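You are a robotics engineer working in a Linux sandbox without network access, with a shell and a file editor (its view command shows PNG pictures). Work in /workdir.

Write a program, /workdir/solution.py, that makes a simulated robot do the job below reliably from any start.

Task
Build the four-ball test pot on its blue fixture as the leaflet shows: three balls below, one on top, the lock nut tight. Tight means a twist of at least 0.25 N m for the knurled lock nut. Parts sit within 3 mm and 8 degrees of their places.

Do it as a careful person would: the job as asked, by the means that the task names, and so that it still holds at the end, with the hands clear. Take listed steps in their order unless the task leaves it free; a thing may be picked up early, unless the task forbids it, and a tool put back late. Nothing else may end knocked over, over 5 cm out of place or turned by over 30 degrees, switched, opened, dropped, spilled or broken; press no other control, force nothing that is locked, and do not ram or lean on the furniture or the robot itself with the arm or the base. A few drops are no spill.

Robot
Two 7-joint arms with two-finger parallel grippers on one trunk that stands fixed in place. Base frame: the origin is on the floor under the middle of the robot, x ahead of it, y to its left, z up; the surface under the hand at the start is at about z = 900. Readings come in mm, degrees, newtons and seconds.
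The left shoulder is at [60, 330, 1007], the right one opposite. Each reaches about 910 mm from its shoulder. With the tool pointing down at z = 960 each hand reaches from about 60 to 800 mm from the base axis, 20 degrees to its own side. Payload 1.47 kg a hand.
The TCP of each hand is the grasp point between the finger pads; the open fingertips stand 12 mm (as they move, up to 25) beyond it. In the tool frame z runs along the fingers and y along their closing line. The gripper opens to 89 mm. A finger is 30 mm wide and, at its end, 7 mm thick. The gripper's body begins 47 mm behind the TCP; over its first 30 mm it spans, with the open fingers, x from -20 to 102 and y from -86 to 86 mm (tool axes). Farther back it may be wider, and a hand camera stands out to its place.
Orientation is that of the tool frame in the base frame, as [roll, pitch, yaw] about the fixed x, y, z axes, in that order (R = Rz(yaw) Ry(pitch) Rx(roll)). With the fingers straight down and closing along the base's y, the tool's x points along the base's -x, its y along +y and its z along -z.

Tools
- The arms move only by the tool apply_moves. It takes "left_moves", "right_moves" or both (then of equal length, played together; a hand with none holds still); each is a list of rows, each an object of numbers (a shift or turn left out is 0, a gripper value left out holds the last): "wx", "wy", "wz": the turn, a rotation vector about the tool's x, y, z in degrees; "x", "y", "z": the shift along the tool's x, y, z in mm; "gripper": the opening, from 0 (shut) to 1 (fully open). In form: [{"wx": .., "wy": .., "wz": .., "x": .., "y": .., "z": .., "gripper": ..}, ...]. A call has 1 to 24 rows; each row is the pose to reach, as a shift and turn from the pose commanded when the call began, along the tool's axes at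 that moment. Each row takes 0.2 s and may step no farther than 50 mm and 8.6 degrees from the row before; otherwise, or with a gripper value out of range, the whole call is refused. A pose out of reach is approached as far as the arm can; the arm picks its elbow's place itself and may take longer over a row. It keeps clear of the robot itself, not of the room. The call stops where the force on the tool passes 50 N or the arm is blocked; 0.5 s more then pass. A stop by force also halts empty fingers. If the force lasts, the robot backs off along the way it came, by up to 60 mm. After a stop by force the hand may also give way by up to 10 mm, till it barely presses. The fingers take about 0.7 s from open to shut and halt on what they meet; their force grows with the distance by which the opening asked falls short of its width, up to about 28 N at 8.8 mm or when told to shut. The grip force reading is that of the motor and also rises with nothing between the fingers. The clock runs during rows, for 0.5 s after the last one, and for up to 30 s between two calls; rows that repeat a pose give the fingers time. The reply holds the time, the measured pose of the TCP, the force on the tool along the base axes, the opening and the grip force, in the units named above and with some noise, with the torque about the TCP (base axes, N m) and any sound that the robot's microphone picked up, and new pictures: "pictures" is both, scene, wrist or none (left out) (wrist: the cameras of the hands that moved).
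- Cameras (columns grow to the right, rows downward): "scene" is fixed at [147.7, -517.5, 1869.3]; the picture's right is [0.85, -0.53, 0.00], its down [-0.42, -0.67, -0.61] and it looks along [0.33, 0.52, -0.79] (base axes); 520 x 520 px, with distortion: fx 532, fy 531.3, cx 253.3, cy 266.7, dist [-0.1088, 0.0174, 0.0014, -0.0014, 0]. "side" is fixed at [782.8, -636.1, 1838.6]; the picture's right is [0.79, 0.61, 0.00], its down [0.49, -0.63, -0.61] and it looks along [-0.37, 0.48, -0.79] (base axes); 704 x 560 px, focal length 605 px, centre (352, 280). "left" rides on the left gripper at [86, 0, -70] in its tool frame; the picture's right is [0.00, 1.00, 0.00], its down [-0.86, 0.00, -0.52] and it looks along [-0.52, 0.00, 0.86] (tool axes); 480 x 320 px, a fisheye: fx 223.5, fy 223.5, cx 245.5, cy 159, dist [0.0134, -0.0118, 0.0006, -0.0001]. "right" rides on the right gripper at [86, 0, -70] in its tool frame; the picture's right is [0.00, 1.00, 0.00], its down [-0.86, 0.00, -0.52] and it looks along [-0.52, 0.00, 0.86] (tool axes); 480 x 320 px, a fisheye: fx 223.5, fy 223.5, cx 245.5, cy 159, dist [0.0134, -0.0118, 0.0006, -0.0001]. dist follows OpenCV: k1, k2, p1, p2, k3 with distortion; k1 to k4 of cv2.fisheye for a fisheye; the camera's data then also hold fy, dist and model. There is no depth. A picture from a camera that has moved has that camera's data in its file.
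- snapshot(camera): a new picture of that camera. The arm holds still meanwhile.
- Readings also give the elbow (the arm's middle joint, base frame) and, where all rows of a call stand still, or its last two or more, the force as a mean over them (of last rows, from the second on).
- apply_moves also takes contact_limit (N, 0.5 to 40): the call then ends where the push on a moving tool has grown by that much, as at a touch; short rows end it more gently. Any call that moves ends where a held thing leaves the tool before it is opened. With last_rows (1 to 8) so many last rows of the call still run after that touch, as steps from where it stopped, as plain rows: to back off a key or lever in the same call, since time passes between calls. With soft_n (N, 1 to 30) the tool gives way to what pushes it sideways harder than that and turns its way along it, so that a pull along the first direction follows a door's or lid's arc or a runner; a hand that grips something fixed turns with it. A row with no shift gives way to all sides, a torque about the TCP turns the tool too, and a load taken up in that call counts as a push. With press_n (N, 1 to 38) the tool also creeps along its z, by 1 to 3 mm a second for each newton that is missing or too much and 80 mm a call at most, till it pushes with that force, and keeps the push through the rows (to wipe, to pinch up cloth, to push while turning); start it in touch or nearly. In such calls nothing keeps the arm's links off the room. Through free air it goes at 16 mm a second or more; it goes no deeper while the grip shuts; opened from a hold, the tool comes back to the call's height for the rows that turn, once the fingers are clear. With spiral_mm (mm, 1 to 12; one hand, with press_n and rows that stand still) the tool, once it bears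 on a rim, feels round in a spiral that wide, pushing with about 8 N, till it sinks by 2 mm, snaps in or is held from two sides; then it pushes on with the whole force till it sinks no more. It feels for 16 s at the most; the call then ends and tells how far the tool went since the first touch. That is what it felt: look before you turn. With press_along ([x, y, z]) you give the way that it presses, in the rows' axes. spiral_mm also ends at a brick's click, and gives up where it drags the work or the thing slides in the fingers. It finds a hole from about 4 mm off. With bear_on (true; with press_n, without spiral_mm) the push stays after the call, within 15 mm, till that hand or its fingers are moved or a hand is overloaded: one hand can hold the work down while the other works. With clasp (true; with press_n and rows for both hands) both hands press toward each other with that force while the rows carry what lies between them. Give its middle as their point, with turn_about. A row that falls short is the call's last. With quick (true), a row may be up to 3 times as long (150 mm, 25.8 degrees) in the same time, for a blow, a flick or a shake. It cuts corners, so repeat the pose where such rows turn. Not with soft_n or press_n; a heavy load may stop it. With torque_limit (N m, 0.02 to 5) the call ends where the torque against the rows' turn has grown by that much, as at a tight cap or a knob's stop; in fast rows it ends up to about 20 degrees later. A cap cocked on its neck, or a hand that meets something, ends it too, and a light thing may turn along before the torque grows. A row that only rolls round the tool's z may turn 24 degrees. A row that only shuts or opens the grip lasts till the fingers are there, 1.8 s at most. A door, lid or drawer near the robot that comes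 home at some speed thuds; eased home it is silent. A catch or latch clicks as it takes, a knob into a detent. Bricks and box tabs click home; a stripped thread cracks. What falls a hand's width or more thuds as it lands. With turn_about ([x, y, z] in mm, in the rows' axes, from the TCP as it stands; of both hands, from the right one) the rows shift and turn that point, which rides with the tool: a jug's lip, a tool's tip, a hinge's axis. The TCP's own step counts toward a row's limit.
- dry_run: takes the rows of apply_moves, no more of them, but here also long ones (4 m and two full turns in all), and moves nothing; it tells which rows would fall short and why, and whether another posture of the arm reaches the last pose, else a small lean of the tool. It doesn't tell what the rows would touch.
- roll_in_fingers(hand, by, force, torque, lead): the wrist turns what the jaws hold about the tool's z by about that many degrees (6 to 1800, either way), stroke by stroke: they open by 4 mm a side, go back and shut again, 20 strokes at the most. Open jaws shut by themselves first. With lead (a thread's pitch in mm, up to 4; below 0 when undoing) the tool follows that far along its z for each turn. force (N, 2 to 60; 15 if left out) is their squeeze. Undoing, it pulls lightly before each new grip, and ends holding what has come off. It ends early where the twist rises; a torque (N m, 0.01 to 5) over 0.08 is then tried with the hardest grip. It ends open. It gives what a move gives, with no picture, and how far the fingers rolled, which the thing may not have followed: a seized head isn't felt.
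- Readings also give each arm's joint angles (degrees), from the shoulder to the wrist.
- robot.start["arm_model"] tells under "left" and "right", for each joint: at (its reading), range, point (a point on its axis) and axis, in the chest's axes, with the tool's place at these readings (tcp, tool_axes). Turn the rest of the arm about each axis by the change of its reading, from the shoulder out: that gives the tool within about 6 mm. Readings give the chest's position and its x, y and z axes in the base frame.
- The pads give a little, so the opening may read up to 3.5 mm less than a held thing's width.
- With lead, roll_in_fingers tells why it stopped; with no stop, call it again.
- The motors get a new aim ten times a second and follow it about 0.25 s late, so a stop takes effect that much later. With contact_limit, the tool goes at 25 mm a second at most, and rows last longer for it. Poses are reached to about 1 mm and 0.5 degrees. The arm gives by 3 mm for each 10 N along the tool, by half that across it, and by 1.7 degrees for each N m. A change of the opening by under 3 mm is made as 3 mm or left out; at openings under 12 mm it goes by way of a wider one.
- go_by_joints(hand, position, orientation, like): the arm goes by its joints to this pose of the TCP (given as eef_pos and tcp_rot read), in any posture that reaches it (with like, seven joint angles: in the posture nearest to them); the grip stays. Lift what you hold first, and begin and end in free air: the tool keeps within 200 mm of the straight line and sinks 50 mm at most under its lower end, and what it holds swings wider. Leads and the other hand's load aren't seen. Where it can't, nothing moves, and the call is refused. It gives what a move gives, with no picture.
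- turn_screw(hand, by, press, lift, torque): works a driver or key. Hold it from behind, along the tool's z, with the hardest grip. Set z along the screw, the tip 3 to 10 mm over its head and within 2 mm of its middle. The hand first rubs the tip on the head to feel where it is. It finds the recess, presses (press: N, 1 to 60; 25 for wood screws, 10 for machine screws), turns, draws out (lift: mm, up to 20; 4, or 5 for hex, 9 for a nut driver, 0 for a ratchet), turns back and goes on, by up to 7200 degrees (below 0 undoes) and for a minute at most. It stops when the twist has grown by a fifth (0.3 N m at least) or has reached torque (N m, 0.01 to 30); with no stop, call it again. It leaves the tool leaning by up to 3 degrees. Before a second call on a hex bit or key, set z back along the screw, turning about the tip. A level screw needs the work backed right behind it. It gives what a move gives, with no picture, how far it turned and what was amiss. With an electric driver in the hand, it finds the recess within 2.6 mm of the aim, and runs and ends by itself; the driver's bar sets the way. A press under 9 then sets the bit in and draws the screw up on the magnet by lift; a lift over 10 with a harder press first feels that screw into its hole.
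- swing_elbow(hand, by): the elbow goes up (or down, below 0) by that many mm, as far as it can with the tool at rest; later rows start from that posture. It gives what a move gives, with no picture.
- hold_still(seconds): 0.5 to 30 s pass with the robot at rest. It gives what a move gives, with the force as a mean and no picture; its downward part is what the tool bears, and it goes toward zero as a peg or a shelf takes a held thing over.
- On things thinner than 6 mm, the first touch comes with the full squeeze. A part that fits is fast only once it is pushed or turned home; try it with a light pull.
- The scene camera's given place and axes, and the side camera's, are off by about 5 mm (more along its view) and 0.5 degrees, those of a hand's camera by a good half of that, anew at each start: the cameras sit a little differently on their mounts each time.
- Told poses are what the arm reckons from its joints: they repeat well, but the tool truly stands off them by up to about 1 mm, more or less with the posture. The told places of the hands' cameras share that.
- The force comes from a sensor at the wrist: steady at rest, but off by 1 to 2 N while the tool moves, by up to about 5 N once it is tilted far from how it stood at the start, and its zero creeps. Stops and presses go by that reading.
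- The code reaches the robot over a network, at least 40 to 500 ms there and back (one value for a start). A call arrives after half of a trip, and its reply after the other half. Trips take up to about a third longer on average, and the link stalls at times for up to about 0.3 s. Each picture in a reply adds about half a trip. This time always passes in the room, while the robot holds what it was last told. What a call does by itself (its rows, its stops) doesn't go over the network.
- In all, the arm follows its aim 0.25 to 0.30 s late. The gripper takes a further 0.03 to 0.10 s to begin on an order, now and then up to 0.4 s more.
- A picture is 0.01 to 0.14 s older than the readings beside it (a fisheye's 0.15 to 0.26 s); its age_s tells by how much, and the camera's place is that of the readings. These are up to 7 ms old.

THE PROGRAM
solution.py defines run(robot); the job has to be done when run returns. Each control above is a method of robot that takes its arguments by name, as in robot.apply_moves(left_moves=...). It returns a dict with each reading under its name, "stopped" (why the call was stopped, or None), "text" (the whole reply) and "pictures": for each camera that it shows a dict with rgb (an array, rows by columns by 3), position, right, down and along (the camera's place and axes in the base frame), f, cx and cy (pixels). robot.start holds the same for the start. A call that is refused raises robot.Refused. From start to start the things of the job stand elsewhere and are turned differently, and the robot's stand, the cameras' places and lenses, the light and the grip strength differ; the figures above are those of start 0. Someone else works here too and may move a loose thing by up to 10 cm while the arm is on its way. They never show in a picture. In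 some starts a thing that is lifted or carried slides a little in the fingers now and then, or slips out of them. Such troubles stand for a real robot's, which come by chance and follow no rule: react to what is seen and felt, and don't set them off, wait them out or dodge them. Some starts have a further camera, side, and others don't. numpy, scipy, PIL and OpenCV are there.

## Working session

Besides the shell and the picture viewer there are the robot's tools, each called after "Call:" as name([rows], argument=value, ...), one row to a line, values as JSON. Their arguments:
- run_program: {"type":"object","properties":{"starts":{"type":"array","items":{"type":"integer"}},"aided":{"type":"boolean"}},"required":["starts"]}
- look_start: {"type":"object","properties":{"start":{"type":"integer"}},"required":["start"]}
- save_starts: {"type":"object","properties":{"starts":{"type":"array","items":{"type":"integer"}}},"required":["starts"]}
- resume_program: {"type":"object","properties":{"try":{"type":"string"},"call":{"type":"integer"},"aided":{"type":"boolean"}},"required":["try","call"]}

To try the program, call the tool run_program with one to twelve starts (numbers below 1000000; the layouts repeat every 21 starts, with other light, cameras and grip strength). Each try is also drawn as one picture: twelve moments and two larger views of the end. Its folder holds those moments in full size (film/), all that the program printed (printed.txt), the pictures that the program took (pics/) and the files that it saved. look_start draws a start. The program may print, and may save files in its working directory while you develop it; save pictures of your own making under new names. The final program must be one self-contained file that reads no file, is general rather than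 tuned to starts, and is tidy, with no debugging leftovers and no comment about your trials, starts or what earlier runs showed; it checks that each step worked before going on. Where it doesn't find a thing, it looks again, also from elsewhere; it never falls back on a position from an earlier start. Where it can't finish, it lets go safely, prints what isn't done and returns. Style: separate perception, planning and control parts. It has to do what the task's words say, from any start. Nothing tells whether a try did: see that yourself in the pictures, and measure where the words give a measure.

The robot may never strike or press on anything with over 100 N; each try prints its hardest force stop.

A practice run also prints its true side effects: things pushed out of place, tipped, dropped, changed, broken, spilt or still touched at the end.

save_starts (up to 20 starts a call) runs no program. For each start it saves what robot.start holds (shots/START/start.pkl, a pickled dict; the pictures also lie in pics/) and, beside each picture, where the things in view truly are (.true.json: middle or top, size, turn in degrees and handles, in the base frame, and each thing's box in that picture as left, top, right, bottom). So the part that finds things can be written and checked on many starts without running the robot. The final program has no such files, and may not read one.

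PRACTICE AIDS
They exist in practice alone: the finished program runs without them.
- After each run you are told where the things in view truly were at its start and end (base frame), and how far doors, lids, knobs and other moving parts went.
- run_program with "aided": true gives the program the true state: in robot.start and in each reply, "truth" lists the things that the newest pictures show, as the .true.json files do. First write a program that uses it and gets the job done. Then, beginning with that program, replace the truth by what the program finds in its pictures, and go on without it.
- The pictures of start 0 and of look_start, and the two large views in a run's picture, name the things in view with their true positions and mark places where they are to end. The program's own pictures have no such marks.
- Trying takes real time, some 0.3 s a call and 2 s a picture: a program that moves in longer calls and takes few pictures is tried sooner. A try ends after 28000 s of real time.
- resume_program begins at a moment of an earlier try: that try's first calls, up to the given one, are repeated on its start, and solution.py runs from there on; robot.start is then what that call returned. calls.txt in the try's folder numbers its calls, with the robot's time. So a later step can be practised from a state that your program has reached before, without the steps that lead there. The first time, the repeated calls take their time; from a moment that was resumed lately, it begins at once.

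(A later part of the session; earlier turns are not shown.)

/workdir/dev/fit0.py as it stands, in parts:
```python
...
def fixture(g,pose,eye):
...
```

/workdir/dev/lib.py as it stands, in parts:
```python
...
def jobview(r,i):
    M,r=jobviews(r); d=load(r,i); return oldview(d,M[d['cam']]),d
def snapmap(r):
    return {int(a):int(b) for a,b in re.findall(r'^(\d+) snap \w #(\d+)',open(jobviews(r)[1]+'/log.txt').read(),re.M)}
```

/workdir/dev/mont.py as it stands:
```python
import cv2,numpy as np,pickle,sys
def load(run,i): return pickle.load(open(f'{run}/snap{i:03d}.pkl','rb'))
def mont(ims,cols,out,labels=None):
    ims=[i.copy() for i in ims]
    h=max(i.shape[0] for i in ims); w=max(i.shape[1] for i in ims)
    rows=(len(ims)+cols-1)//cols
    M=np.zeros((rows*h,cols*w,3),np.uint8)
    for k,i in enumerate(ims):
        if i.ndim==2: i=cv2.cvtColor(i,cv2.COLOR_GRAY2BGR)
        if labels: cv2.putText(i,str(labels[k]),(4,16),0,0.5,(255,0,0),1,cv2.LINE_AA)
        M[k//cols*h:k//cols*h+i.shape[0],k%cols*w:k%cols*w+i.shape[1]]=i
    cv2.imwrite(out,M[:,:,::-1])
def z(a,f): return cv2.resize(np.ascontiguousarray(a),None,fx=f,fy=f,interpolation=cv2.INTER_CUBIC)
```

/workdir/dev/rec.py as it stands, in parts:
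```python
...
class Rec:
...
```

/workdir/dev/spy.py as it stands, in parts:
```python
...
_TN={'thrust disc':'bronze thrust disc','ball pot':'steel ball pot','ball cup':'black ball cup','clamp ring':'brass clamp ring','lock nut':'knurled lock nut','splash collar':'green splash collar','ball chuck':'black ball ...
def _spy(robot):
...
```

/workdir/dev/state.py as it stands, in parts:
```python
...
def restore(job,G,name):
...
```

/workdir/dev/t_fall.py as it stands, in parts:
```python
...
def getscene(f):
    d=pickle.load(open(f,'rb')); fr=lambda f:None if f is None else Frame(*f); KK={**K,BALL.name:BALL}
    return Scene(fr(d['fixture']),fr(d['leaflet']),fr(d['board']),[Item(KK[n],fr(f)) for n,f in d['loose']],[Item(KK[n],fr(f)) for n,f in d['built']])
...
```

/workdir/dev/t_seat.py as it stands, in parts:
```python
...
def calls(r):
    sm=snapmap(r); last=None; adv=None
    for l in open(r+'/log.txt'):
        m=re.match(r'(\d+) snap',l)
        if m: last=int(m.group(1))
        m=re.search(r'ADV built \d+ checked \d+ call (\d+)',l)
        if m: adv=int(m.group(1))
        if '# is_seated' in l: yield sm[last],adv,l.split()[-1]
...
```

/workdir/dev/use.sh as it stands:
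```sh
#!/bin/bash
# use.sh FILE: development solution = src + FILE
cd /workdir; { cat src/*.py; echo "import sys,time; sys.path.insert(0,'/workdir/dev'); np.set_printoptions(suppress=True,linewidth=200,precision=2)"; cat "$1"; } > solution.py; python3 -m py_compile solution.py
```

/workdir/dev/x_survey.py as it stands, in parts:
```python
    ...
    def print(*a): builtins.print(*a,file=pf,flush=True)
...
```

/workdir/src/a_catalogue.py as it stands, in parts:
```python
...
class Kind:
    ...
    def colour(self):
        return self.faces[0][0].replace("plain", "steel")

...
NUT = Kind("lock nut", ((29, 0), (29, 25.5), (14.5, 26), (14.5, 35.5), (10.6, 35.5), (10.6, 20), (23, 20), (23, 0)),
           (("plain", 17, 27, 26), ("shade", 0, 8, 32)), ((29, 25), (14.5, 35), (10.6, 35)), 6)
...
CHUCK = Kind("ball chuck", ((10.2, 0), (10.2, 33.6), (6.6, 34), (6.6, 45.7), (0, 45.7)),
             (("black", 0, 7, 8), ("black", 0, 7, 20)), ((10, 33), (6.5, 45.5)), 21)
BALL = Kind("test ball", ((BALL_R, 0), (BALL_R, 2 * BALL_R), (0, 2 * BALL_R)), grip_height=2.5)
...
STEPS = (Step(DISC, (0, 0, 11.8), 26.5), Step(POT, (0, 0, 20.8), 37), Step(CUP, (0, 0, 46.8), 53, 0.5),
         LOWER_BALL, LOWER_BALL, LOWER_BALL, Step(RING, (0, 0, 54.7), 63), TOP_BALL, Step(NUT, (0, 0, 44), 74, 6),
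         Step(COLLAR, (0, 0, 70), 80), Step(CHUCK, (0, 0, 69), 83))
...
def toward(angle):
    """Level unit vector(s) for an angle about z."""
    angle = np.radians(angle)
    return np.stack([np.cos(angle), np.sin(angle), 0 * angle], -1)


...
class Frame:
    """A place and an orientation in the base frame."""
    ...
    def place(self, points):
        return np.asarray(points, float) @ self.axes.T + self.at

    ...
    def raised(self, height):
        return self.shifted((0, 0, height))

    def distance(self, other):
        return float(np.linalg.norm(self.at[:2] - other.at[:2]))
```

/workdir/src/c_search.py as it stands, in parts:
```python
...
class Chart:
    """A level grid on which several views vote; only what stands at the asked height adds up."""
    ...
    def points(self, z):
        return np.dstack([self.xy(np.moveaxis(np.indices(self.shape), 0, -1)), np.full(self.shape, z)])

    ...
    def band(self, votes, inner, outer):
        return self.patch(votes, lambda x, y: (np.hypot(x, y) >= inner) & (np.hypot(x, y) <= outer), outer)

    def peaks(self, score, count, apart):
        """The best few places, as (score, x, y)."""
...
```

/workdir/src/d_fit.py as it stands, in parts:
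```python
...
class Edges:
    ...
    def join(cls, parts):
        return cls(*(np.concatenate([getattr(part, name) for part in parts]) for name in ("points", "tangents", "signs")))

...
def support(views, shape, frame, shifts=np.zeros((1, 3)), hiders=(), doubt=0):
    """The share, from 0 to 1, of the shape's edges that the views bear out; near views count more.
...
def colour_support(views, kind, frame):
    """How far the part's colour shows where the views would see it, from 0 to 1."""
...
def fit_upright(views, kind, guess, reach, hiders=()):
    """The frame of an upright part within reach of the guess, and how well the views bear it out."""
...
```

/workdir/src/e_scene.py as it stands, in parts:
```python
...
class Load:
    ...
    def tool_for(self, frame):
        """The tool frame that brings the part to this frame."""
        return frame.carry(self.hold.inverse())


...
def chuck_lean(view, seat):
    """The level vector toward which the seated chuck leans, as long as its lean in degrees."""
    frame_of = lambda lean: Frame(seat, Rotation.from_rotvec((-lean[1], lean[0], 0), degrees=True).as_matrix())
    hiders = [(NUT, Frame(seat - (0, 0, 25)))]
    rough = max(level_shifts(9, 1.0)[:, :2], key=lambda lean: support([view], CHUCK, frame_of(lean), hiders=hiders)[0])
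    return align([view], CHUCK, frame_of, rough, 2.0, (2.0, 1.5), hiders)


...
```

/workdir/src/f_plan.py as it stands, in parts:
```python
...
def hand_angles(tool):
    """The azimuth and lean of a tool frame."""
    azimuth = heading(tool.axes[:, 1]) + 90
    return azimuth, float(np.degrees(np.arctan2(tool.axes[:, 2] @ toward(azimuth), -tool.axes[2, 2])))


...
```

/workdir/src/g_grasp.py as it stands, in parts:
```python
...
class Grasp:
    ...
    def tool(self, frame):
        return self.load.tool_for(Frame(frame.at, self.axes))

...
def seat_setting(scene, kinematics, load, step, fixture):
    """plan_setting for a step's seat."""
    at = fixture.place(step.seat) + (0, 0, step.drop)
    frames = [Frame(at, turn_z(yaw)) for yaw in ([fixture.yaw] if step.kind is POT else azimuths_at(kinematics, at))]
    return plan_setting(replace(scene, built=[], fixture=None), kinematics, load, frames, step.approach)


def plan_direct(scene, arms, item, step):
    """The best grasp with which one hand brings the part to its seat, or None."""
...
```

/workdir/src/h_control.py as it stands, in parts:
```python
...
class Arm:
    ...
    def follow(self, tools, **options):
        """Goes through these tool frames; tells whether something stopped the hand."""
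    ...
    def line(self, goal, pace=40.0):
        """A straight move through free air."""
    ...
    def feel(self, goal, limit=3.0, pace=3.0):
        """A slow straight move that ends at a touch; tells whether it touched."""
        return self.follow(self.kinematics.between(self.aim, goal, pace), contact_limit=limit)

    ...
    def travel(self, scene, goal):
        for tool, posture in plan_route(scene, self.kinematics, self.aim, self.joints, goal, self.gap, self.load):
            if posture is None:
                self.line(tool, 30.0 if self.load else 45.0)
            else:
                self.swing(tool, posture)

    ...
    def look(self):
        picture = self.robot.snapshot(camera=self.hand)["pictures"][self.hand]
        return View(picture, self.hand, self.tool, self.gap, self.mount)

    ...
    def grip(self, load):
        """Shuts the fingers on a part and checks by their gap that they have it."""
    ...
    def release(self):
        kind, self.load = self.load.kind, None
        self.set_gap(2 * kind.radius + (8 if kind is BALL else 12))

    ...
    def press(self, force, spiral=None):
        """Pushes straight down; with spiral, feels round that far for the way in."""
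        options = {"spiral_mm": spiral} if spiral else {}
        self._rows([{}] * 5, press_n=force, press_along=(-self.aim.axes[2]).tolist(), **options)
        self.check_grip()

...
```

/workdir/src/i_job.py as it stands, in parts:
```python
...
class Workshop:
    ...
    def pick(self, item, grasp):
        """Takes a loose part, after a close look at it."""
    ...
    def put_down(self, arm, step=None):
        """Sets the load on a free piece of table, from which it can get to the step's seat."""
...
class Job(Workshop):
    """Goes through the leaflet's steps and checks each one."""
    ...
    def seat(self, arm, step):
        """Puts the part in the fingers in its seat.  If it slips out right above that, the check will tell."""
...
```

View /workdir/v/a.png

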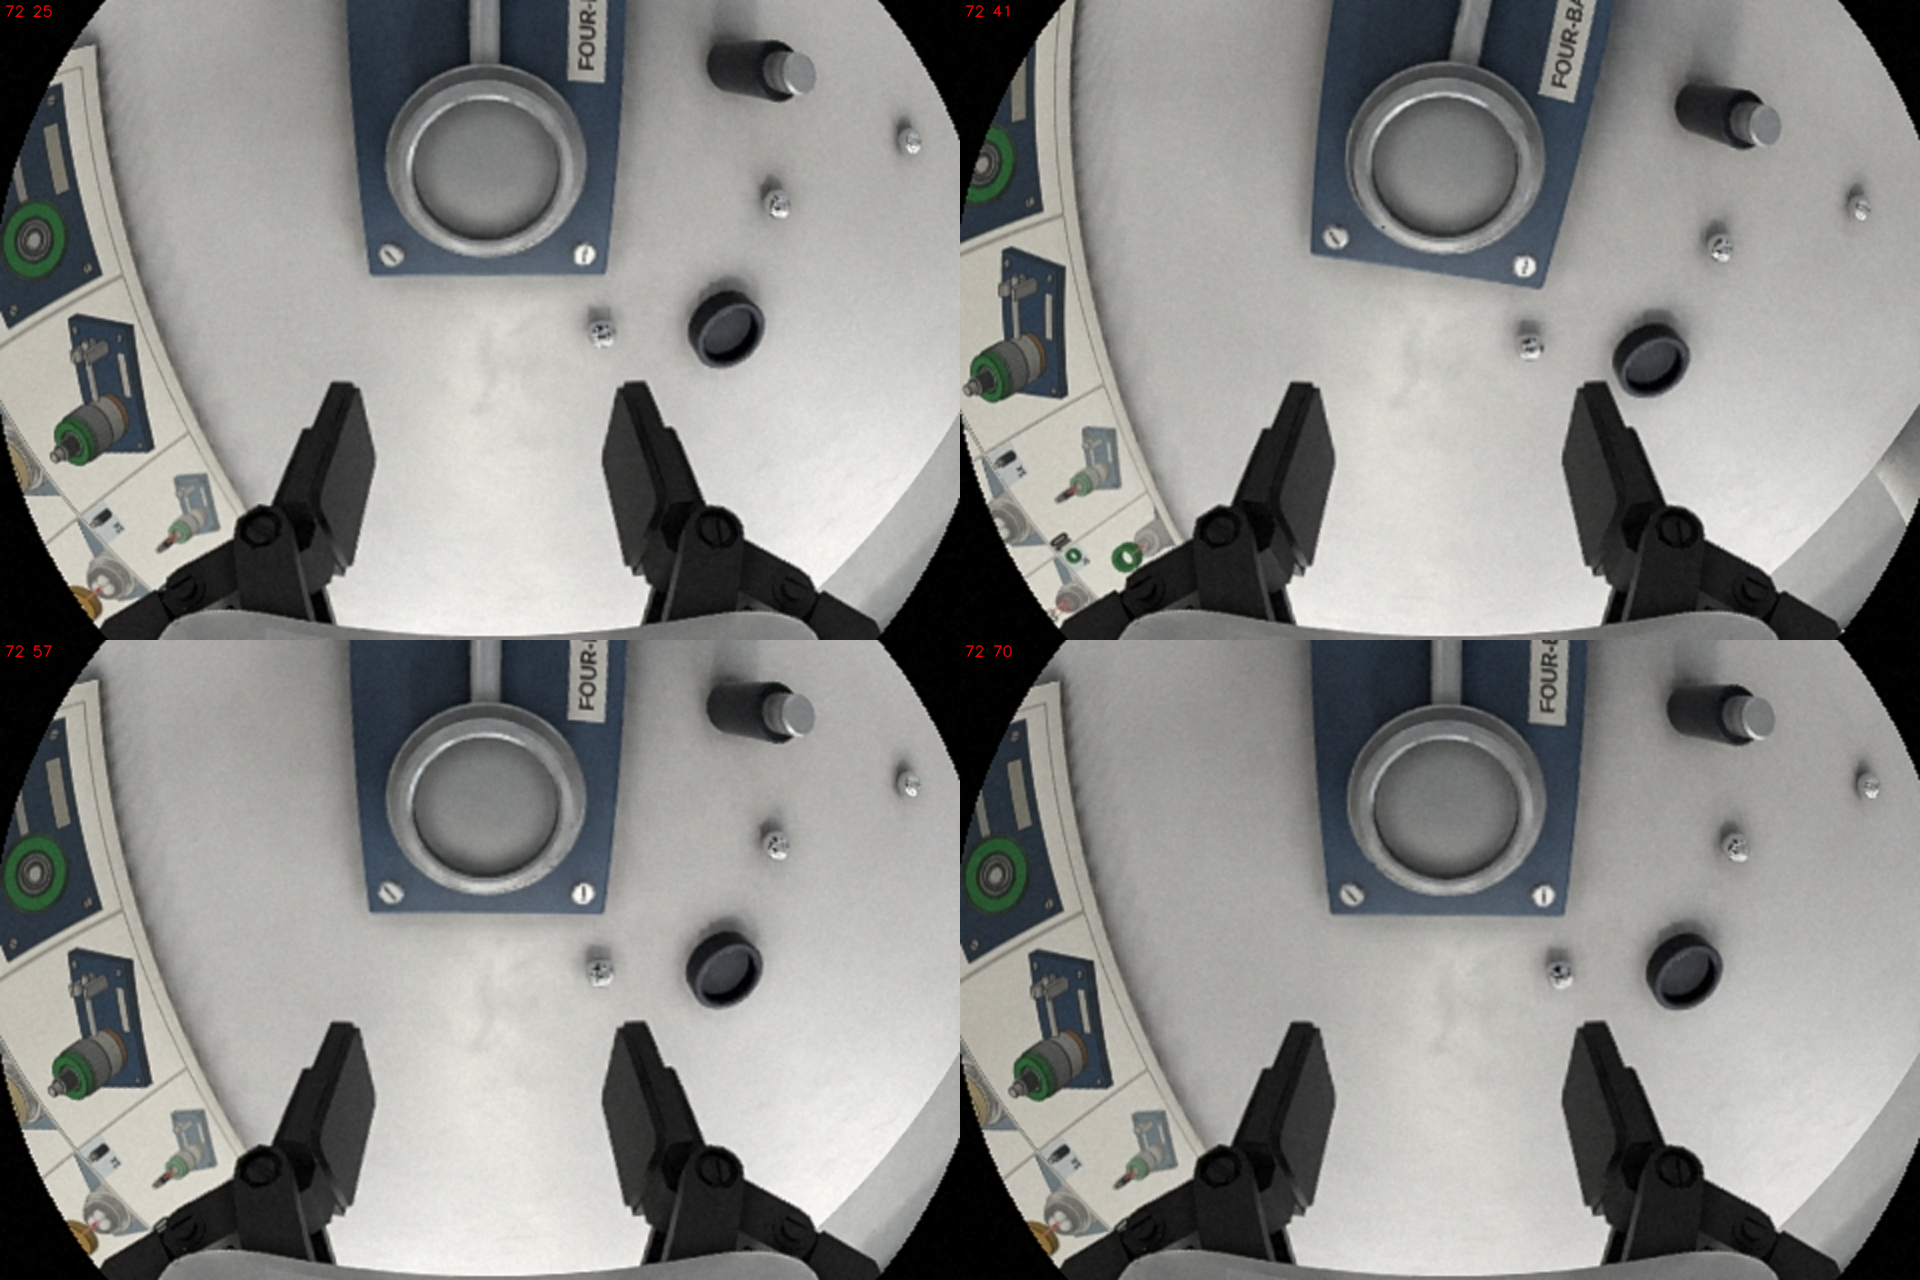

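```bash
cd /workdir && cat > dev/t_seat2.py <<'EOF'
from lib import *
from t_fall import getscene,draw
from t_seat import calls
def leaning(v,seat):
    l=chuck_lean(v,seat); return Frame(seat,Rotation.from_rotvec((-l[1],l[0],0),degrees=True).as_matrix())
P={};N={}
for r in sorted(glob.glob('runs/'+sys.argv[1])):
    done=set()
    for n,adv,res in calls(r):
        v,d=jobview(r,n); sc=getscene(f'{r}/state{adv}.pkl'); k=len(sc.built)
        if k in done: continue
        done.add(k)
        for D,i in ((P,k-1),(N,k if k!=7 else 8)):
            if i>10 or STEPS[i].kind is BALL: continue
            st=STEPS[i]; seat=Frame(sc.fixture.place(st.seat),sc.fixture.axes) if D is N else sc.built[-1].frame
            hiders=[(o.kind,o.frame) for o in sc.built[:i] if o.kind is not BALL]
            if st.kind is NUT: seat=seat.raised(6)
            if st.kind is CHUCK: f=leaning(v,seat.at); shown=support([v],CHUCK,f,hiders=hiders)[0]
            else: f,shown=fit_upright([v],st.kind,seat,3,hiders)
            D.setdefault(st.kind.name,[]).append(f"{shown:.2f}/{colour_support([v],st.kind,f):.2f}"+(f'/{f.tilt:.0f}' if st.kind is CHUCK else ''))
for D,t in((P,'+'),(N,'-')):
    for k,v in D.items(): print(t,k,' '.join(v))
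EOF
python3 dev/t_seat2.py '02[02]_*'; grep -h chuck_lean runs/022_*/log.txt
```

```text
+ thrust disc 0.59/0.99 0.58/0.98 0.59/0.99 0.64/0.99 0.60/0.99 0.55/0.98 0.64/0.99 0.61/0.99 0.58/0.99 0.56/0.98 0.55/0.99 0.59/0.98 0.58/0.99 0.57/0.99 0.61/0.99 0.59/0.99
+ ball pot 0.61/0.57 0.61/0.58 0.60/0.59 0.60/0.58 0.53/0.58 0.62/0.58 0.61/0.59 0.59/0.58 0.58/0.60 0.60/0.58 0.59/0.58 0.62/0.57 0.60/0.58 0.61/0.59 0.64/0.57 0.57/0.60
+ ball cup 0.47/0.99 0.42/0.99 0.43/0.99 0.42/0.99 0.48/0.98 0.46/0.99 0.47/0.99 0.45/0.99 0.44/0.99 0.43/0.99 0.49/0.97 0.56/0.99 0.41/1.00 0.44/0.98 0.43/0.99 0.52/0.99
+ clamp ring 0.64/0.99 0.66/0.99 0.62/0.99 0.65/0.99 0.62/0.99 0.65/0.99 0.67/0.99 0.65/0.99 0.66/0.99 0.64/0.99 0.66/0.99 0.59/0.98 0.61/0.99 0.66/0.99 0.58/0.98 0.63/1.00
+ lock nut 0.33/0.57 0.40/0.57 0.27/0.59 0.31/0.48 0.32/0.60 0.33/0.45 0.36/0.55 0.31/0.53 0.51/0.46 0.47/0.46 0.60/0.38 0.55/0.38 0.44/0.41 0.56/0.37 0.59/0.43 0.50/0.53
+ splash collar 0.57/0.98 0.56/0.97 0.52/0.98 0.51/0.97 0.54/0.98 0.56/0.98 0.56/0.96 0.55/0.97 0.47/0.98 0.52/0.98 0.50/0.96 0.51/0.98 0.52/0.98 0.52/0.98 0.54/0.98 0.54/0.97
+ ball chuck 0.50/0.45/6 0.47/0.43/2 0.38/0.61/5 0.52/0.30/4 0.45/0.42/2 0.45/0.61/4 0.50/0.60/5 0.48/0.49/2 0.48/0.50/1 0.51/0.31/6 0.46/0.39/3 0.47/0.51/1 0.47/0.37/4 0.46/0.34/4 0.42/0.64/5 0.52/0.49/2
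- ball pot 0.18/0.12 0.18/0.12 0.18/0.11 0.18/0.09 0.18/0.12 0.18/0.12 0.19/0.12 0.17/0.12 0.16/0.12 0.14/0.11 0.18/0.12 0.19/0.13 0.14/0.10 0.18/0.12 0.17/0.11 0.19/0.11
- ball cup 0.48/0.02 0.51/0.01 0.44/0.02 0.47/0.02 0.49/0.00 0.43/0.02 0.41/0.02 0.44/0.02 0.42/0.02 0.47/0.03 0.41/0.02 0.49/0.00 0.48/0.04 0.48/0.02 0.45/0.03 0.44/0.01
- lock nut 0.10/0.34 0.14/0.25 0.13/0.45 0.11/0.40 0.14/0.54 0.14/0.43 0.13/0.39 0.13/0.44 0.14/0.37 0.12/0.41 0.17/0.40 0.14/0.34 0.13/0.42 0.14/0.35 0.16/0.31 0.14/0.38
- splash collar 0.34/0.00 0.37/0.00 0.35/0.00 0.36/0.00 0.38/0.00 0.38/0.00 0.36/0.00 0.32/0.00 0.40/0.00 0.41/0.00 0.39/0.00 0.37/0.00 0.44/0.00 0.46/0.00 0.38/0.00 0.43/0.00
- ball chuck 0.42/0.55/4 0.39/0.48/6 0.37/0.45/4 0.40/0.56/8 0.39/0.56/7 0.40/0.45/7 0.44/0.40/8 0.41/0.53/9 0.39/0.63/9 0.38/0.60/9 0.37/0.50/9 0.45/0.53/5 0.41/0.69/7 0.43/0.46/9 0.38/0.48/7 0.46/0.47/9
    # chuck_lean [1.08 1.35] 1.7 true-est [ 0.61  1.29 -0.  ] tilt 1
    # chuck_lean [ 5.55 -0.16] 5.6 true-est [ 2.41 -0.12  0.  ] tilt 6
    # chuck_lean [-2.03  3.68] 4.2 true-est [0.41 0.88 0.  ] tilt 6
    # chuck_lean [0.04 2.94] 2.9 true-est [ 0.75  1.18 -0.06] tilt 4
    # chuck_lean [0.32 0.83] 0.9 true-est [-0.38  0.08  0.02] tilt 2
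    # chuck_lean [ 4.26 -2.07] 4.7 true-est [2.86 0.97 0.04] tilt 5
    # chuck_lean [1.85 3.63] 4.1 true-est [1.86 2.97 0.04] tilt 6
    # chuck_lean [ 3.86 -1.97] 4.3 true-est [ 1.28 -1.88 -0.03] tilt 5
    # chuck_lean [-2.43 -3.48] 4.2 true-est [-0.72 -1.88 -0.03] tilt 5
    # chuck_lean [-4.25  3.2 ] 5.3 true-est [-2.83  1.15 -0.04] tilt 6
    # chuck_lean [2.66 2.53] 3.7 true-est [ 0.17  1.15 -0.04] tilt 6
    # chuck_lean [-0.2  -1.29] 1.3 true-est [ 0.71  0.87 -0.03] tilt 1
```

```bash
cd /workdir && grep -n -A14 'ADV built 10 checked 10' runs/022_start73/log.txt | grep -v snap | sed -E "s/ q\[.*//; s/'//g; s/, /,/g; s/ +/ /g; s/ M\[[^]]*\]//" | cut -c1-220 | head -50; grep -h '#' runs/022_start73/log.txt | grep -v snap | cut -c1-200 | tail -32
```

```text
292: # ADV built 10 checked 10 call 225
293-226 463.0 go_by l > [299.9,450.2,1149.9] [179.7,-0.2,0.1] g66.4 gf0.0 F[0.9,0.0,-0.1] 
294-227 465.6 go_by r > [749.5,-182.9,983.8] [-179.9,-9.9,12.0] g72.9 gf0.1 F[-0.4,-0.1,-0.1] 
295-228 466.7 apply r 1x{gripper: 0.43} > [749.7,-183.6,984.8] [-179.9,-10.0,12.0] g38.9 gf0.0 F[-0.3,-0.4,0.1] 
297- # relocate ball chuck [ 745.66 -184.6 900. ] -> [ 745.49 -184.42 900. ] yaw 0.0 true-est [1.51 0.42 0. ] tilt 0
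298-230 470.2 apply r 13x{x: -6.16,y: 0.07,z: 35.84} {contact_limit: 3.0} > [750.0,-183.9,947.9] [-179.9,-9.9,12.0] g38.9 gf0.1 F[-0.5,-0.3,-0.2] 
299-231 471.5 apply r 1x{gripper: 0.0} > [749.9,-183.8,948.2] [-179.9,-10.0,12.0] g20.4 gf28.5 F[-0.3,0.0,-0.1] 
300-232 472.7 apply r 2x{x: 3.47,z: -19.7} > [749.7,-183.8,968.2] [-179.9,-9.9,12.0] g20.4 gf27.4 F[-0.2,-0.4,-0.7] 
301-233 474.6 apply r 4x{x: -38.43,z: -100.31} > [713.0,-192.2,1033.5] [-179.9,-10.1,12.0] g0.0 gf22.7 F[0.3,-0.2,0.2] stopped in row 3 (right hand): the held thing left the tool; the commanded pose is now the measured o
302-234 475.9 apply r 1x{gripper: 0.36} > [713.0,-192.1,1033.2] [-179.9,-9.9,12.0] g31.9 gf0.1 F[-0.1,-0.5,0.2] 
303- # TROUBLE the ball chuck has slipped from the fingers [ 713. -192.1 1033.2]
304: # ADV built 10 checked 10 call 234
305-235 477.2 apply r 1x{gripper: 1.0} > [713.0,-192.0,1033.3] [-179.9,-10.0,12.0] g88.4 gf0.0 F[-0.1,-0.5,0.3] 
306-236 478.5 apply r 2x{x: -40.81,y: -0.01,z: -19.95,wy: -10.0,wz: 0.05} > [670.4,-201.5,1045.8] [-179.9,-0.3,12.0] g88.8 gf0.1 F[-0.1,-0.3,0.1] 
308-238 480.0 apply r 2x{x: 27.36,y: -63.84,z: 16.22,wy: 15.0} > [684.0,-132.9,1029.4] [-179.8,-14.8,11.9] g88.8 gf0.1 F[-0.1,-0.1,0.1] 
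310-240 481.6 go_by r > [594.9,-152.4,1046.5] [-180.0,-0.3,11.9] g88.8 gf0.0 F[-0.1,-0.5,0.6] 
312-242 483.3 go_by r > [620.9,-277.6,1045.5] [-179.9,0.0,11.8] g88.8 gf0.1 F[-0.2,-0.4,0.2] 
314-244 484.8 go_by r > [709.7,-257.5,1029.7] [-179.8,-14.9,11.9] g88.8 gf0.1 F[-0.2,-0.3,0.5] 
316- # locate_parts chuck[ 736. -187.]
317- # fit_fallen ball chuck near [600. -21. 924.] s0.12 mid [604.9 -31.61 937.96] T72 true [737.0,-187.0,923.0]T0
318- # fit_fallen ball chuck near [616. -5. 924.] s0.09 mid [ 610.71 -8.22 1002.31] T57 true [737.0,-187.0,923.0]T0
--
323: # ADV built 10 checked 10 call 245
324-246 502.8 apply r 3x{x: 33.77,y: -63.39,z: 56.42,wy: -10.0,wz: 0.01} > [743.4,-186.5,986.0] [179.8,-5.3,11.8] g88.8 gf0.2 F[-0.1,-0.3,1.6] 
325-247 504.1 apply r 1x{gripper: 0.43} > [742.9,-186.1,983.9] [179.9,-5.0,11.9] g38.4 gf0.1 F[0.1,-0.2,0.2] 
327- # relocate ball chuck [ 736.44 -187.24 900. ] -> [ 736.47 -186.89 900. ] yaw 0.0 true-est [ 0.53 -0.11 0. ] tilt 0
328-249 507.6 apply r 13x{x: -2.87,y: -0.56,z: 36.59} {contact_limit: 3.0} > [743.8,-185.2,947.2] [179.9,-5.0,11.9] g38.4 gf0.2 F[0.0,0.0,0.5] 
329-250 508.9 apply r 1x{gripper: 0.0} > [743.8,-185.3,947.3] [179.9,-5.0,11.9] g19.9 gf27.8 F[0.0,-0.1,0.7] 
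330-251 510.1 apply r 2x{x: 1.74,z: -19.92} > [743.3,-185.9,968.3] [179.8,-5.2,11.9] g12.8 gf27.6 F[0.8,-0.1,1.7] 
331-252 511.2 apply r 1x{gripper: 0.36} > [742.7,-185.2,967.4] [180.0,-5.0,12.0] g31.9 gf0.1 F[-0.3,-0.1,0.0] 
332- # TROUBLE the ball chuck has slipped from the fingers [ 742.7 -185.2 967.4]
333: # ADV built 10 checked 10 call 252
334-253 512.4 apply r 2x{x: 4.79,z: -54.79,wy: 5.0} > [742.7,-185.8,1021.7] [180.0,-10.0,12.0] g31.9 gf0.1 F[-0.3,-0.2,0.5] 
335-254 513.7 apply r 1x{gripper: 1.0} > [742.8,-185.8,1022.1] [180.0,-10.1,12.0] g88.8 gf0.0 F[0.0,-0.1,0.4] 
336-255 515.0 apply r 2x{x: -38.89,y: -0.48,z: -30.99,wx: 0.01,wy: -10.0,wz: -0.06} > [700.4,-193.9,1045.4] [-179.9,-0.2,12.0] g88.8 gf0.1 F[0.1,-0.1,0.0] 
338-257 517.2 apply r 2x{x: 27.14,y: -63.51,z: 16.02,wy: 15.0} > [713.8,-126.5,1031.1] [-179.9,-14.8,11.9] g88.8 gf0.1 F[-0.1,-0.1,0.3] 
340-259 519.6 go_by r > [624.8,-145.5,1045.8] [179.9,0.0,12.0] g88.8 gf0.0 F[0.2,-0.1,0.3] 
342-261 521.8 go_by r > [650.7,-268.6,1045.8] [179.9,-0.1,12.0] g88.8 gf0.0 F[-0.1,0.0,0.3] 
344-263 523.4 go_by r > [740.0,-250.2,1029.7] [-180.0,-14.7,11.9] g88.8 gf0.0 F[0.0,-0.4,0.1] 
346- # locate_parts chuck[ 737. -183.]
347- # fit_fallen ball chuck near [602. -18. 924.] s0.12 mid [601.95 -33.05 938.01] T58 true [738.0,-183.0,923.0]T0
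--
353: # ADV built 10 checked 10 call 264
354-265 540.8 apply r 2x{x: 5.02,y: -66.84,z: 48.72,wx: 0.05,wy: -10.0,wz: -0.28} > [743.4,-181.8,983.7] [179.9,-5.1,12.3] g88.8 gf0.0 F[0.0,0.0,0.3] 
355-266 542.1 apply r 1x{gripper: 0.43} > [743.1,-181.8,983.6] [179.9,-5.1,12.3] g38.0 gf0.1 F[0.0,-0.1,0.4] 
357- # relocate ball chuck [ 736.57 -182.95 900. ] -> [ 737.05 -182.76 900. ] yaw 0.0 true-est [ 0.95 -0.24 0. ] tilt 0
358-268 545.6 apply r 13x{x: -2.63,y: -0.3,z: 36.41} {contact_limit: 3.0} > [743.2,-181.4,947.0] [179.9,-5.1,12.3] g38.0 gf0.1 F[-0.3,0.0,0.4] 
359-269 546.7 apply r 1x{gripper: 0.0} > [743.2,-181.4,947.0] [179.9,-5.1,12.3] g19.9 gf28.1 F[-0.4,0.1,0.3] 
360-270 547.9 apply r 2x{x: 1.74,z: -19.92} > [743.1,-181.4,966.3] [179.9,-5.1,12.3] g19.9 gf27.7 F[-0.1,-0.1,-0.6] 
361-271 549.9 apply r 4x{x: -47.27,y: 0.01,z: -97.08} > [689.0,-193.2,1060.3] [179.9,-5.2,12.3] g19.9 gf27.6 F[0.0,-0.2,-0.7] 
    # refit_load splash collar [ 0.    0.   24.97] -> [-0.   -0.   24.97] tilt 0.1 yaw -30.5 true-est [ 1.16 -0.38 -0.43] tilt 0
    # ADV built 10 checked 9 call 223
    # stack disc[ 1.  1. 16.] pot[  1. -32.  37.] cup[ 1. -0. 53.] ball[ 1. -0. 68.]T4 ball[-3.  6. 57.]T16 ball[-3. -6. 57.]T6 ball[ 8. -0. 57.]T14 ring[ 1. -0. 60.] collar[ 1. -0. 76.] nut[ 1.  1. 6
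    # is_seated splash collar True
    # ADV built 10 checked 10 call 225
    # relocate ball chuck [ 745.66 -184.6   900.  ] -> [ 745.49 -184.42  900.  ] yaw 0.0 true-est [1.51 0.42 0.  ] tilt 0
    # TROUBLE the ball chuck has slipped from the fingers [ 713.  -192.1 1033.2]
    # ADV built 10 checked 10 call 234
    # locate_parts chuck[ 736. -187.]
    # fit_fallen ball chuck near [600. -21. 924.] s0.12 mid [604.9  -31.61 937.96] T72 true [737.0, -187.0, 923.0]T0
    # fit_fallen ball chuck near [616.  -5. 924.] s0.09 mid [ 610.71   -8.22 1002.31] T57 true [737.0, -187.0, 923.0]T0
    # fit_fallen ball chuck near [616. -41. 964.] s0.11 mid [605.45 -31.16 938.37] T57 true [737.0, -187.0, 923.0]T0
    # fit_fallen ball chuck near [ 828. -117.  944.] s0.08 mid [ 821.22 -108.78  956.27] T111 true [737.0, -187.0, 923.0]T0
    # locate_balls 0.47[626.  50. 912.] 0.43[579.  -9. 912.] 0.33[ 729. -172.  900.] 0.28[605.  64. 912.] 0.27[537. -34. 900.] 0.27[ 470. -159.  909.]
    # ADV built 10 checked 10 call 245
    # relocate ball chuck [ 736.44 -187.24  900.  ] -> [ 736.47 -186.89  900.  ] yaw 0.0 true-est [ 0.53 -0.11  0.  ] tilt 0
    # TROUBLE the ball chuck has slipped from the fingers [ 742.7 -185.2  967.4]
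    # ADV built 10 checked 10 call 252
    # locate_parts chuck[ 737. -183.]
    # fit_fallen ball chuck near [602. -18. 924.] s0.12 mid [601.95 -33.05 938.01] T58 true [738.0, -183.0, 923.0]T0
    # fit_fallen ball chuck near [ 834. -114.  964.] s0.12 mid [ 830.39 -111.58  965.99] T159 true [738.0, -183.0, 923.0]T0
    # fit_fallen ball chuck near [618.  -2. 924.] s0.09 mid [601.83   0.6  991.81] T104 true [738.0, -183.0, 923.0]T0
    # fit_fallen ball chuck near [618. -50. 944.] s0.12 mid [606.48 -36.33 932.99] T56 true [738.0, -183.0, 923.0]T0
    # locate_balls 0.26[ 470. -134.  909.] 0.25[594.  64. 912.] 0.25[613.  66. 912.] 0.24[ 470. -218.  909.] 0.24[ 736. -168.  900.] 0.24[545. -37. 912.]
    # ADV built 10 checked 10 call 264
    # relocate ball chuck [ 736.57 -182.95  900.  ] -> [ 737.05 -182.76  900.  ] yaw 0.0 true-est [ 0.95 -0.24  0.  ] tilt 0
    # refit_load ball chuck [-10.88   0.    46.43] -> [-10.88  -0.    46.43] tilt 0.2 yaw 33.4 true-est [ 1.03  0.05 -1.28] tilt 0
    # ADV built 11 checked 10 call 278
    # stack disc[ 1.  1. 16.] pot[  1. -32.  37.] cup[ 1. -0. 53.] ball[ 1. -0. 68.]T4 ball[-3.  6. 57.]T16 ball[-3. -6. 57.]T6 ball[ 8. -0. 57.]T14 ring[ 1. -0. 60.] chuck[ 1.  2. 92.]T4 collar[ 1. -
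    # is_seated ball chuck True
    # stack disc[ 1.  1. 16.] pot[  1. -32.  37.] cup[ 1. -0. 53.] ball[ 1. -0. 68.]T4 ball[-3.  6. 57.]T16 ball[-3. -6. 57.]T6 ball[ 8. -0. 57.]T14 ring[ 1. -0. 60.] chuck[ 1.  2. 92.]T4 collar[ 1. -
    # chuck_lean [0.04 2.94] 2.9 true-est [ 0.75  1.18 -0.06] tilt 4
```

```bash
cd /workdir && grep -h 'ADV built 10 checked 10' runs/022_start7[27]/log.txt; cat > dev/x_chuck.py <<'EOF'
exec(open('/workdir/dev/spy.py').read())
import state,json,os
def run(robot):
    robot=Rec(robot); note=_spy(robot); G=globals()
    job=robot.job=Job(robot)
    r,i=open('/workdir/dev/resume.txt').read().split(); state.restore(job,G,f'/workdir/runs/{r}/state{i}.pkl')
    sc=job.scene; item=[i for i in sc.loose if i.kind is CHUCK][0]; step=STEPS[-1]
    g=plan_direct(sc,job.kinematics,item,step); arm=job.pick(item,g); load=arm.load
    frame=seat_setting(sc,arm.kinematics,load,step,job.fixtures[arm.hand]); goal=load.tool_for(frame)
    arm.travel(sc,goal.raised(step.approach)); rng=np.random.default_rng(1)
    ways={'none':(0,0),'y+1.5':(0,1.5),'y-1.5':(0,-1.5),'x+1.5':(1.5,0),'x-1.5':(-1.5,0),'y+2.5':(0,2.5),'y-2.5':(0,-2.5)}
    for rep in range(2):
      for name,(x,y) in ways.items():
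        arm.feel(goal.raised(-3)); f0=arm.force; az=hand_angles(goal)[0]
        if x or y: arm.follow([Frame(np.array([*(goal.at+x*toward(az)+y*toward(az+90))[:2],arm.tool.at[2]]),goal.axes)])
        f1=arm.force; down=arm.tool.at-goal.at
        arm.release(); arm.line(goal.raised(30)); arm.look()
        t=[t for t in robot.last_truth if t['name']==_TN[CHUCK.name]][0]; n=[t for t in robot.last_truth if t['name']==_TN[NUT.name]][0]
        print(name,'az',round(az),down,f0,f1,'tilt',t['tilt'],t['centre'],n['centre'])
        arm.line(goal,10); arm.grip(load); arm.line(goal.raised(step.approach),10)
EOF
dev/use.sh dev/x_chuck.py
```

```text
    # ADV built 10 checked 10 call 467
    # ADV built 10 checked 10 call 241
```

```bash
cd /workdir && echo "022_start77 241" > dev/resume.txt
```

```text
(no output)
```

Call:
resume_program(try="022_start77", call=241, aided=true)

```text
start 77: the program ran to its end; ended at 665 s after 119 calls; force stops 0; side effects: pot chuck is still touched; picture: runs/023_start77/film.png
truly, at the start (base frame, mm): bronze thrust disc middle [560.0, 235.0, 904.0], turned -10.0 degrees; steel ball pot middle [641.0, 131.0, 916.0], turned 139.0 degrees; black ball cup middle [409.0, -1.0, 906.0], turned 124.0 degrees; steel test ball middle [809.0, -239.0, 906.0], turned -56.0 degrees; steel test ball middle [680.0, -174.0, 906.0], turned -129.0 degrees; steel test ball middle [634.0, -219.0, 906.0], turned -158.0 degrees; steel test ball middle [506.0, -383.0, 906.0], turned 32.0 degrees; brass clamp ring middle [477.0, -181.0, 905.0], turned 169.0 degrees; black ball chuck middle [661.0, -289.0, 923.0], turned 95.0 degrees; green splash collar middle [728.0, -90.0, 906.0], turned 142.0 degrees; knurled lock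 nut middle [499.0, -47.0, 918.0], turned -169.0 degrees; ball board middle [540.0, -250.0, 908.0], turned -90.0 degrees
truly, at the end (base frame, mm): bronze thrust disc middle [640.0, -30.0, 916.0], turned -31.0 degrees; steel ball pot middle [640.0, -63.0, 937.0], turned -89.0 degrees; black ball cup middle [640.0, -30.0, 953.0], turned 88.0 degrees; steel test ball middle [643.0, -27.0, 968.0], turned -59.0 degrees; steel test ball middle [637.0, -37.0, 957.0], turned -165.0 degrees; steel test ball middle [637.0, -24.0, 957.0], turned 41.0 degrees; brass clamp ring middle [640.0, -31.0, 960.0], turned 172.0 degrees; black ball chuck middle [630.0, -36.0, 1014.0], turned 126.0 degrees; green splash collar middle [639.0, -30.0, 976.0], turned 150.0 degrees; knurled lock nut middle [640.0, -30.0, 962.0], turned -176.0 degrees; ball board middle [540.0, -250.0, 908.0], turned -90.0 degrees; leaflet middle [918.0, 112.0, 1033.0], turned -85.0 degrees; pressure gauge middle [545.0, 530.0, 930.0], turned -90.0 degrees; copper gasket middle [545.0, 588.0, 917.0], turned -90.0 degrees; peg board middle [545.0, 600.0, 911.0], turned -90.0 degrees
none az 27 [-0.33  0.35 -0.33] [0.4 0.3 0. ] [0.4 0.3 0. ] tilt 6 [638.0, -29.0, 992.0] [640.0, -30.0, 962.0]
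y+1.5 az 27 [-0.43  0.45  7.67] [ 0.3  0.5 -0.9] [ 0.1  0.1 -0.5] tilt 7 [638.0, -31.0, 992.0] [640.0, -30.0, 962.0]
y-1.5 az 27 [-0.13 -0.05  0.07] [0.4 0.7 0.3] [-1.6  2.4  0. ] tilt 7 [638.0, -31.0, 992.0] [640.0, -30.0, 962.0]
x+1.5 az 27 [0.47 0.45 8.07] [ 0.2  0.8 -0.8] [-3.   0.7  0.4] tilt 17 [636.0, -34.0, 996.0] [640.0, -30.0, 962.0]
x-1.5 az 27 [-0.63 -0.65  3.77] [ 0.5  0.9 -2.9] [ 0.3  1.4 -0.9] tilt 17 [635.0, -33.0, 996.0] [640.0, -30.0, 962.0]
y+2.5 az 27 [-0.43  0.45  2.77] [-0.6  0.4 -1.1] [ 1.3 -1.7 -0.9] tilt 69 [629.0, -36.0, 991.0] [640.0, -30.0, 962.0]
y-2.5 az 27 [ 0.67 -0.25  0.87] [ 0.3  0.5 -1.6] [-1.8  2.4 -1.2] tilt 70 [629.0, -37.0, 991.0] [640.0, -30.0, 962.0]
none az 27 [ 0.07 -0.45  0.87] [-0.1  0.4 -0.7] [-0.1  0.4 -0.7] tilt 71 [629.0, -36.0, 991.0] [640.0, -30.0, 962.0]
y+1.5 az 27 [-0.03  0.05  0.27] [ 0.7  1.  -0.1] [ 0.7 -1.8 -0.2] tilt 71 [629.0, -36.0, 991.0] [640.0, -30.0, 962.0]
y-1.5 az 27 [-0.23 -0.35  0.27] [ 0.5  0.7 -0.5] [-0.6  2.6  0.1] tilt 71 [629.0, -37.0, 991.0] [640.0, -30.0, 962.0]
x+1.5 az 27 [0.77 0.15 0.47] [-0.4  0.  -0.7] [-2.4 -0.6  0.9] tilt 72 [629.0, -36.0, 991.0] [640.0, -30.0, 962.0]
x-1.5 az 27 [-1.33 -0.55  0.67] [-0.9  0.  -0.9] [ 0.5  0.9 -1. ] tilt 71 [629.0, -36.0, 991.0] [640.0, -30.0, 962.0]
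y+2.5 az 27 [-0.53  1.25  1.47] [-0.9  0.4 -1. ] [ 0.2 -1.   0.1] tilt 72 [629.0, -36.0, 991.0] [640.0, -30.0, 962.0]
y-2.5 az 27 [ 0.97 -0.85  1.57] [-0.3  0.5 -1. ] [-1.5  1.1  0.6] tilt 72 [629.0, -36.0, 991.0] [640.0, -30.0, 962.0]
```

```bash
cd /workdir && cat > dev/x_chuck.py <<'EOF'
exec(open('/workdir/dev/spy.py').read())
import state,json,os
def run(robot):
    robot=Rec(robot); note=_spy(robot); G=globals()
    job=robot.job=Job(robot)
    r,i=open('/workdir/dev/resume.txt').read().split(); state.restore(job,G,f'/workdir/runs/{r}/state{i}.pkl')
    sc=job.scene; step=STEPS[-1]
    ways={'y+1.5':(0,1.5),'y-1.5':(0,-1.5),'x+1.5':(1.5,0),'x-1.5':(-1.5,0),'y+2.5':(0,2.5),'y-2.5':(0,-2.5),'none':(0,0)}
    for rep in range(2):
      for name,(x,y) in ways.items():
        item=[i for i in sc.loose if i.kind is CHUCK][0]
        g=plan_direct(sc,job.kinematics,item,step); arm=job.pick(item,g); load=arm.load
        frame=seat_setting(sc,arm.kinematics,load,step,job.fixtures[arm.hand]); goal=load.tool_for(frame)
        arm.travel(sc,goal.raised(step.approach))
        arm.feel(goal.raised(-3)); f0=arm.force; az=hand_angles(goal)[0]
        if arm.tool.at[2]>goal.at[2]+2: arm.press(8); print('press')
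        if x or y: arm.follow([Frame(np.array([*(goal.at+x*toward(az)+y*toward(az+90))[:2],arm.tool.at[2]]),goal.axes)])
        f1=arm.force; down=arm.tool.at-goal.at
        arm.release(); arm.line(goal.raised(30)); arm.look()
        T=lambda k:[t for t in robot.last_truth if t['name']==_TN[k.name]]
        t=T(CHUCK)[0]
        print(name,'az',round(az),down,f0,f1,'tilt',t['tilt'],t['centre'],T(NUT)[0]['centre'],[b['centre'] for b in T(BALL) if b['centre'][2]>962])
        arm.line(goal,10); arm.grip(load); arm.line(goal.raised(step.approach),10)
        job.put_down(arm,step)
EOF
dev/use.sh dev/x_chuck.py
```

```text
(no output)
```

Call:
resume_program(try="022_start77", call=241, aided=true)

```text
start 77: the program ran to its end; ended at 1031 s after 336 calls; force stops 0; side effects: none; picture: runs/024_start77/film.png
truly, at the start (base frame, mm): bronze thrust disc middle [560.0, 235.0, 904.0], turned -10.0 degrees; steel ball pot middle [641.0, 131.0, 916.0], turned 139.0 degrees; black ball cup middle [409.0, -1.0, 906.0], turned 124.0 degrees; steel test ball middle [809.0, -239.0, 906.0], turned -56.0 degrees; steel test ball middle [680.0, -174.0, 906.0], turned -129.0 degrees; steel test ball middle [634.0, -219.0, 906.0], turned -158.0 degrees; steel test ball middle [506.0, -383.0, 906.0], turned 32.0 degrees; brass clamp ring middle [477.0, -181.0, 905.0], turned 169.0 degrees; black ball chuck middle [661.0, -289.0, 923.0], turned 95.0 degrees; green splash collar middle [728.0, -90.0, 906.0], turned 142.0 degrees; knurled lock nut middle [499.0, -47.0, 918.0], turned -169.0 degrees; ball board middle [540.0, -250.0, 908.0], turned -90.0 degrees
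truly, at the end (base frame, mm): bronze thrust disc middle [640.0, -30.0, 916.0], turned -31.0 degrees; steel ball pot middle [640.0, -63.0, 937.0], turned -89.0 degrees; steel test ball middle [641.0, -31.0, 968.0], turned -31.0 degrees; brass clamp ring middle [641.0, -31.0, 960.0], turned 172.0 degrees; black ball chuck middle [520.0, -20.0, 923.0], turned 121.0 degrees; green splash collar middle [640.0, -30.0, 976.0], turned 149.0 degrees; knurled lock nut middle [640.0, -30.0, 962.0], turned -176.0 degrees; ball board middle [540.0, -250.0, 908.0], turned -90.0 degrees; pressure gauge middle [545.0, 530.0, 930.0], turned -90.0 degrees; copper gasket middle [545.0, 588.0, 917.0], turned -90.0 degrees; peg board middle [545.0, 600.0, 911.0], turned -90.0 degrees; leaflet middle [918.0, 112.0, 1033.0], turned -85.0 degrees
press
y+1.5 az 27 [-0.73  0.65 -0.63] [ 0.2  0.6 -1.3] [-2.5 -1.3  5.7] tilt 6 [639.0, -28.0, 992.0] [640.0, -30.0, 962.0] []
press
y-1.5 az 27 [-0.13 -0.05 -0.13] [ 0.   0.4 -1.4] [-2.4  1.3  5.8] tilt 6 [639.0, -28.0, 992.0] [640.0, -30.0, 962.0] []
x+1.5 az 27 [0.27 0.25 0.87] [ 0.2  0.8 -0.2] [-2.   0.1  0.6] tilt 6 [640.0, -28.0, 992.0] [640.0, -30.0, 962.0] []
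press
x-1.5 az 27 [-0.73  0.05  0.27] [-0.2  0.7 -0.7] [-0.8  0.4  2.6] tilt 2 [639.0, -30.0, 992.0] [640.0, -30.0, 962.0] []
press
y+2.5 az 27 [-0.43  0.85  2.47] [ 0.1  0.7 -0.7] [-1.7 -1.9  0.3] tilt 5 [640.0, -28.0, 992.0] [640.0, -30.0, 962.0] []
press
y-2.5 az 27 [-0.23 -0.05  0.17] [ 0.   0.8 -1. ] [-4.9  1.6  6.5] tilt 6 [640.0, -28.0, 992.0] [640.0, -30.0, 962.0] []
press
none az 27 [-0.43  0.05  0.17] [ 0.3  0.7 -1.4] [-2.2  0.1  6.8] tilt 5 [640.0, -28.0, 992.0] [640.0, -30.0, 962.0] []
press
y+1.5 az 27 [-0.23  0.65 -0.13] [ 0.4  0.4 -1.2] [ 0.2 -0.4  6.2] tilt 5 [639.0, -28.0, 992.0] [640.0, -30.0, 962.0] []
y-1.5 az 27 [-0.03 -0.25 -0.03] [ 0.5  0.3 -0.2] [-1.2  0.7 -0.1] tilt 6 [640.0, -28.0, 992.0] [640.0, -30.0, 962.0] []
x+1.5 az 27 [0.27 0.45 0.27] [0.5 0.3 0.1] [-2.1 -0.6  0.5] tilt 6 [640.0, -28.0, 992.0] [640.0, -30.0, 962.0] []
press
x-1.5 az 27 [-0.23 -0.45  0.07] [ 0.   0.5 -0.3] [0.1 1.2 3.2] tilt 6 [640.0, -28.0, 992.0] [640.0, -30.0, 962.0] []
press
y+2.5 az 27 [-0.33  0.15 -1.33] [ 0.2 -0.2 -1. ] [-1.1 -2.   6.9] tilt 5 [639.0, -28.0, 992.0] [640.0, -30.0, 962.0] []
y-2.5 az 27 [ 0.17 -0.15  0.57] [0.9 0.  0.2] [-2.5  1.2  0.1] tilt 6 [640.0, -28.0, 992.0] [640.0, -30.0, 962.0] []
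none az 27 [0.47 0.25 0.07] [0.5 0.3 0.4] [0.5 0.3 0.4] tilt 6 [639.0, -29.0, 992.0] [640.0, -30.0, 962.0] []
```

```bash
cd /workdir && cat > dev/t_tmp.py <<'EOF'
from lib import *
from t_fall import getscene
r='runs/022_start73'; sm=snapmap(r); ns=[n for c,n in sm.items() if 234<c<246]
V=[jobview(r,n)[0] for n in ns]; sc=getscene(r+'/state234.pkl')
ims=[V[0].rgb.astype(np.uint8),(V[0].colour('black')*255).astype(np.uint8),V[1].rgb.astype(np.uint8),(V[1].colour('black')*255).astype(np.uint8)]
at=np.array([713,-192.]); chart=Chart(V,at-185,at+185,4.0)
for z in (910,924):
    room=sc.distance(chart.points(z)); v=chart.band(chart.colour('black',z)*(room>2),0,12.2); print(z,chart.peaks(v,6,20))
    ims.append(zoom((chart.colour('black',z)*255).astype(np.uint8),3))
mont(ims,2,'v/a.png')
EOF
python3 dev/t_tmp.py
```

```text
910 [(0.26522427797317505, np.float64(736.0), np.float64(-189.0)), (0.09482237696647644, np.float64(636.0), np.float64(-57.0)), (0.08774582296609879, np.float64(636.0), np.float64(-9.0)), (0.08239398896694183, np.float64(628.0), np.float64(-77.0)), (0.08200263977050781, np.float64(608.0), np.float64(-85.0)), (0.08189110457897186, np.float64(636.0), np.float64(-33.0))]
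924 [(0.7377452850341797, np.float64(600.0), np.float64(-21.0)), (0.4389382600784302, np.float64(616.0), np.float64(-5.0)), (0.32266926765441895, np.float64(600.0), np.float64(-81.0)), (0.27532118558883667, np.float64(604.0), np.float64(-41.0)), (0.26522296667099, np.float64(620.0), np.float64(-25.0)), (0.254035621881485, np.float64(736.0), np.float64(-189.0))]
```

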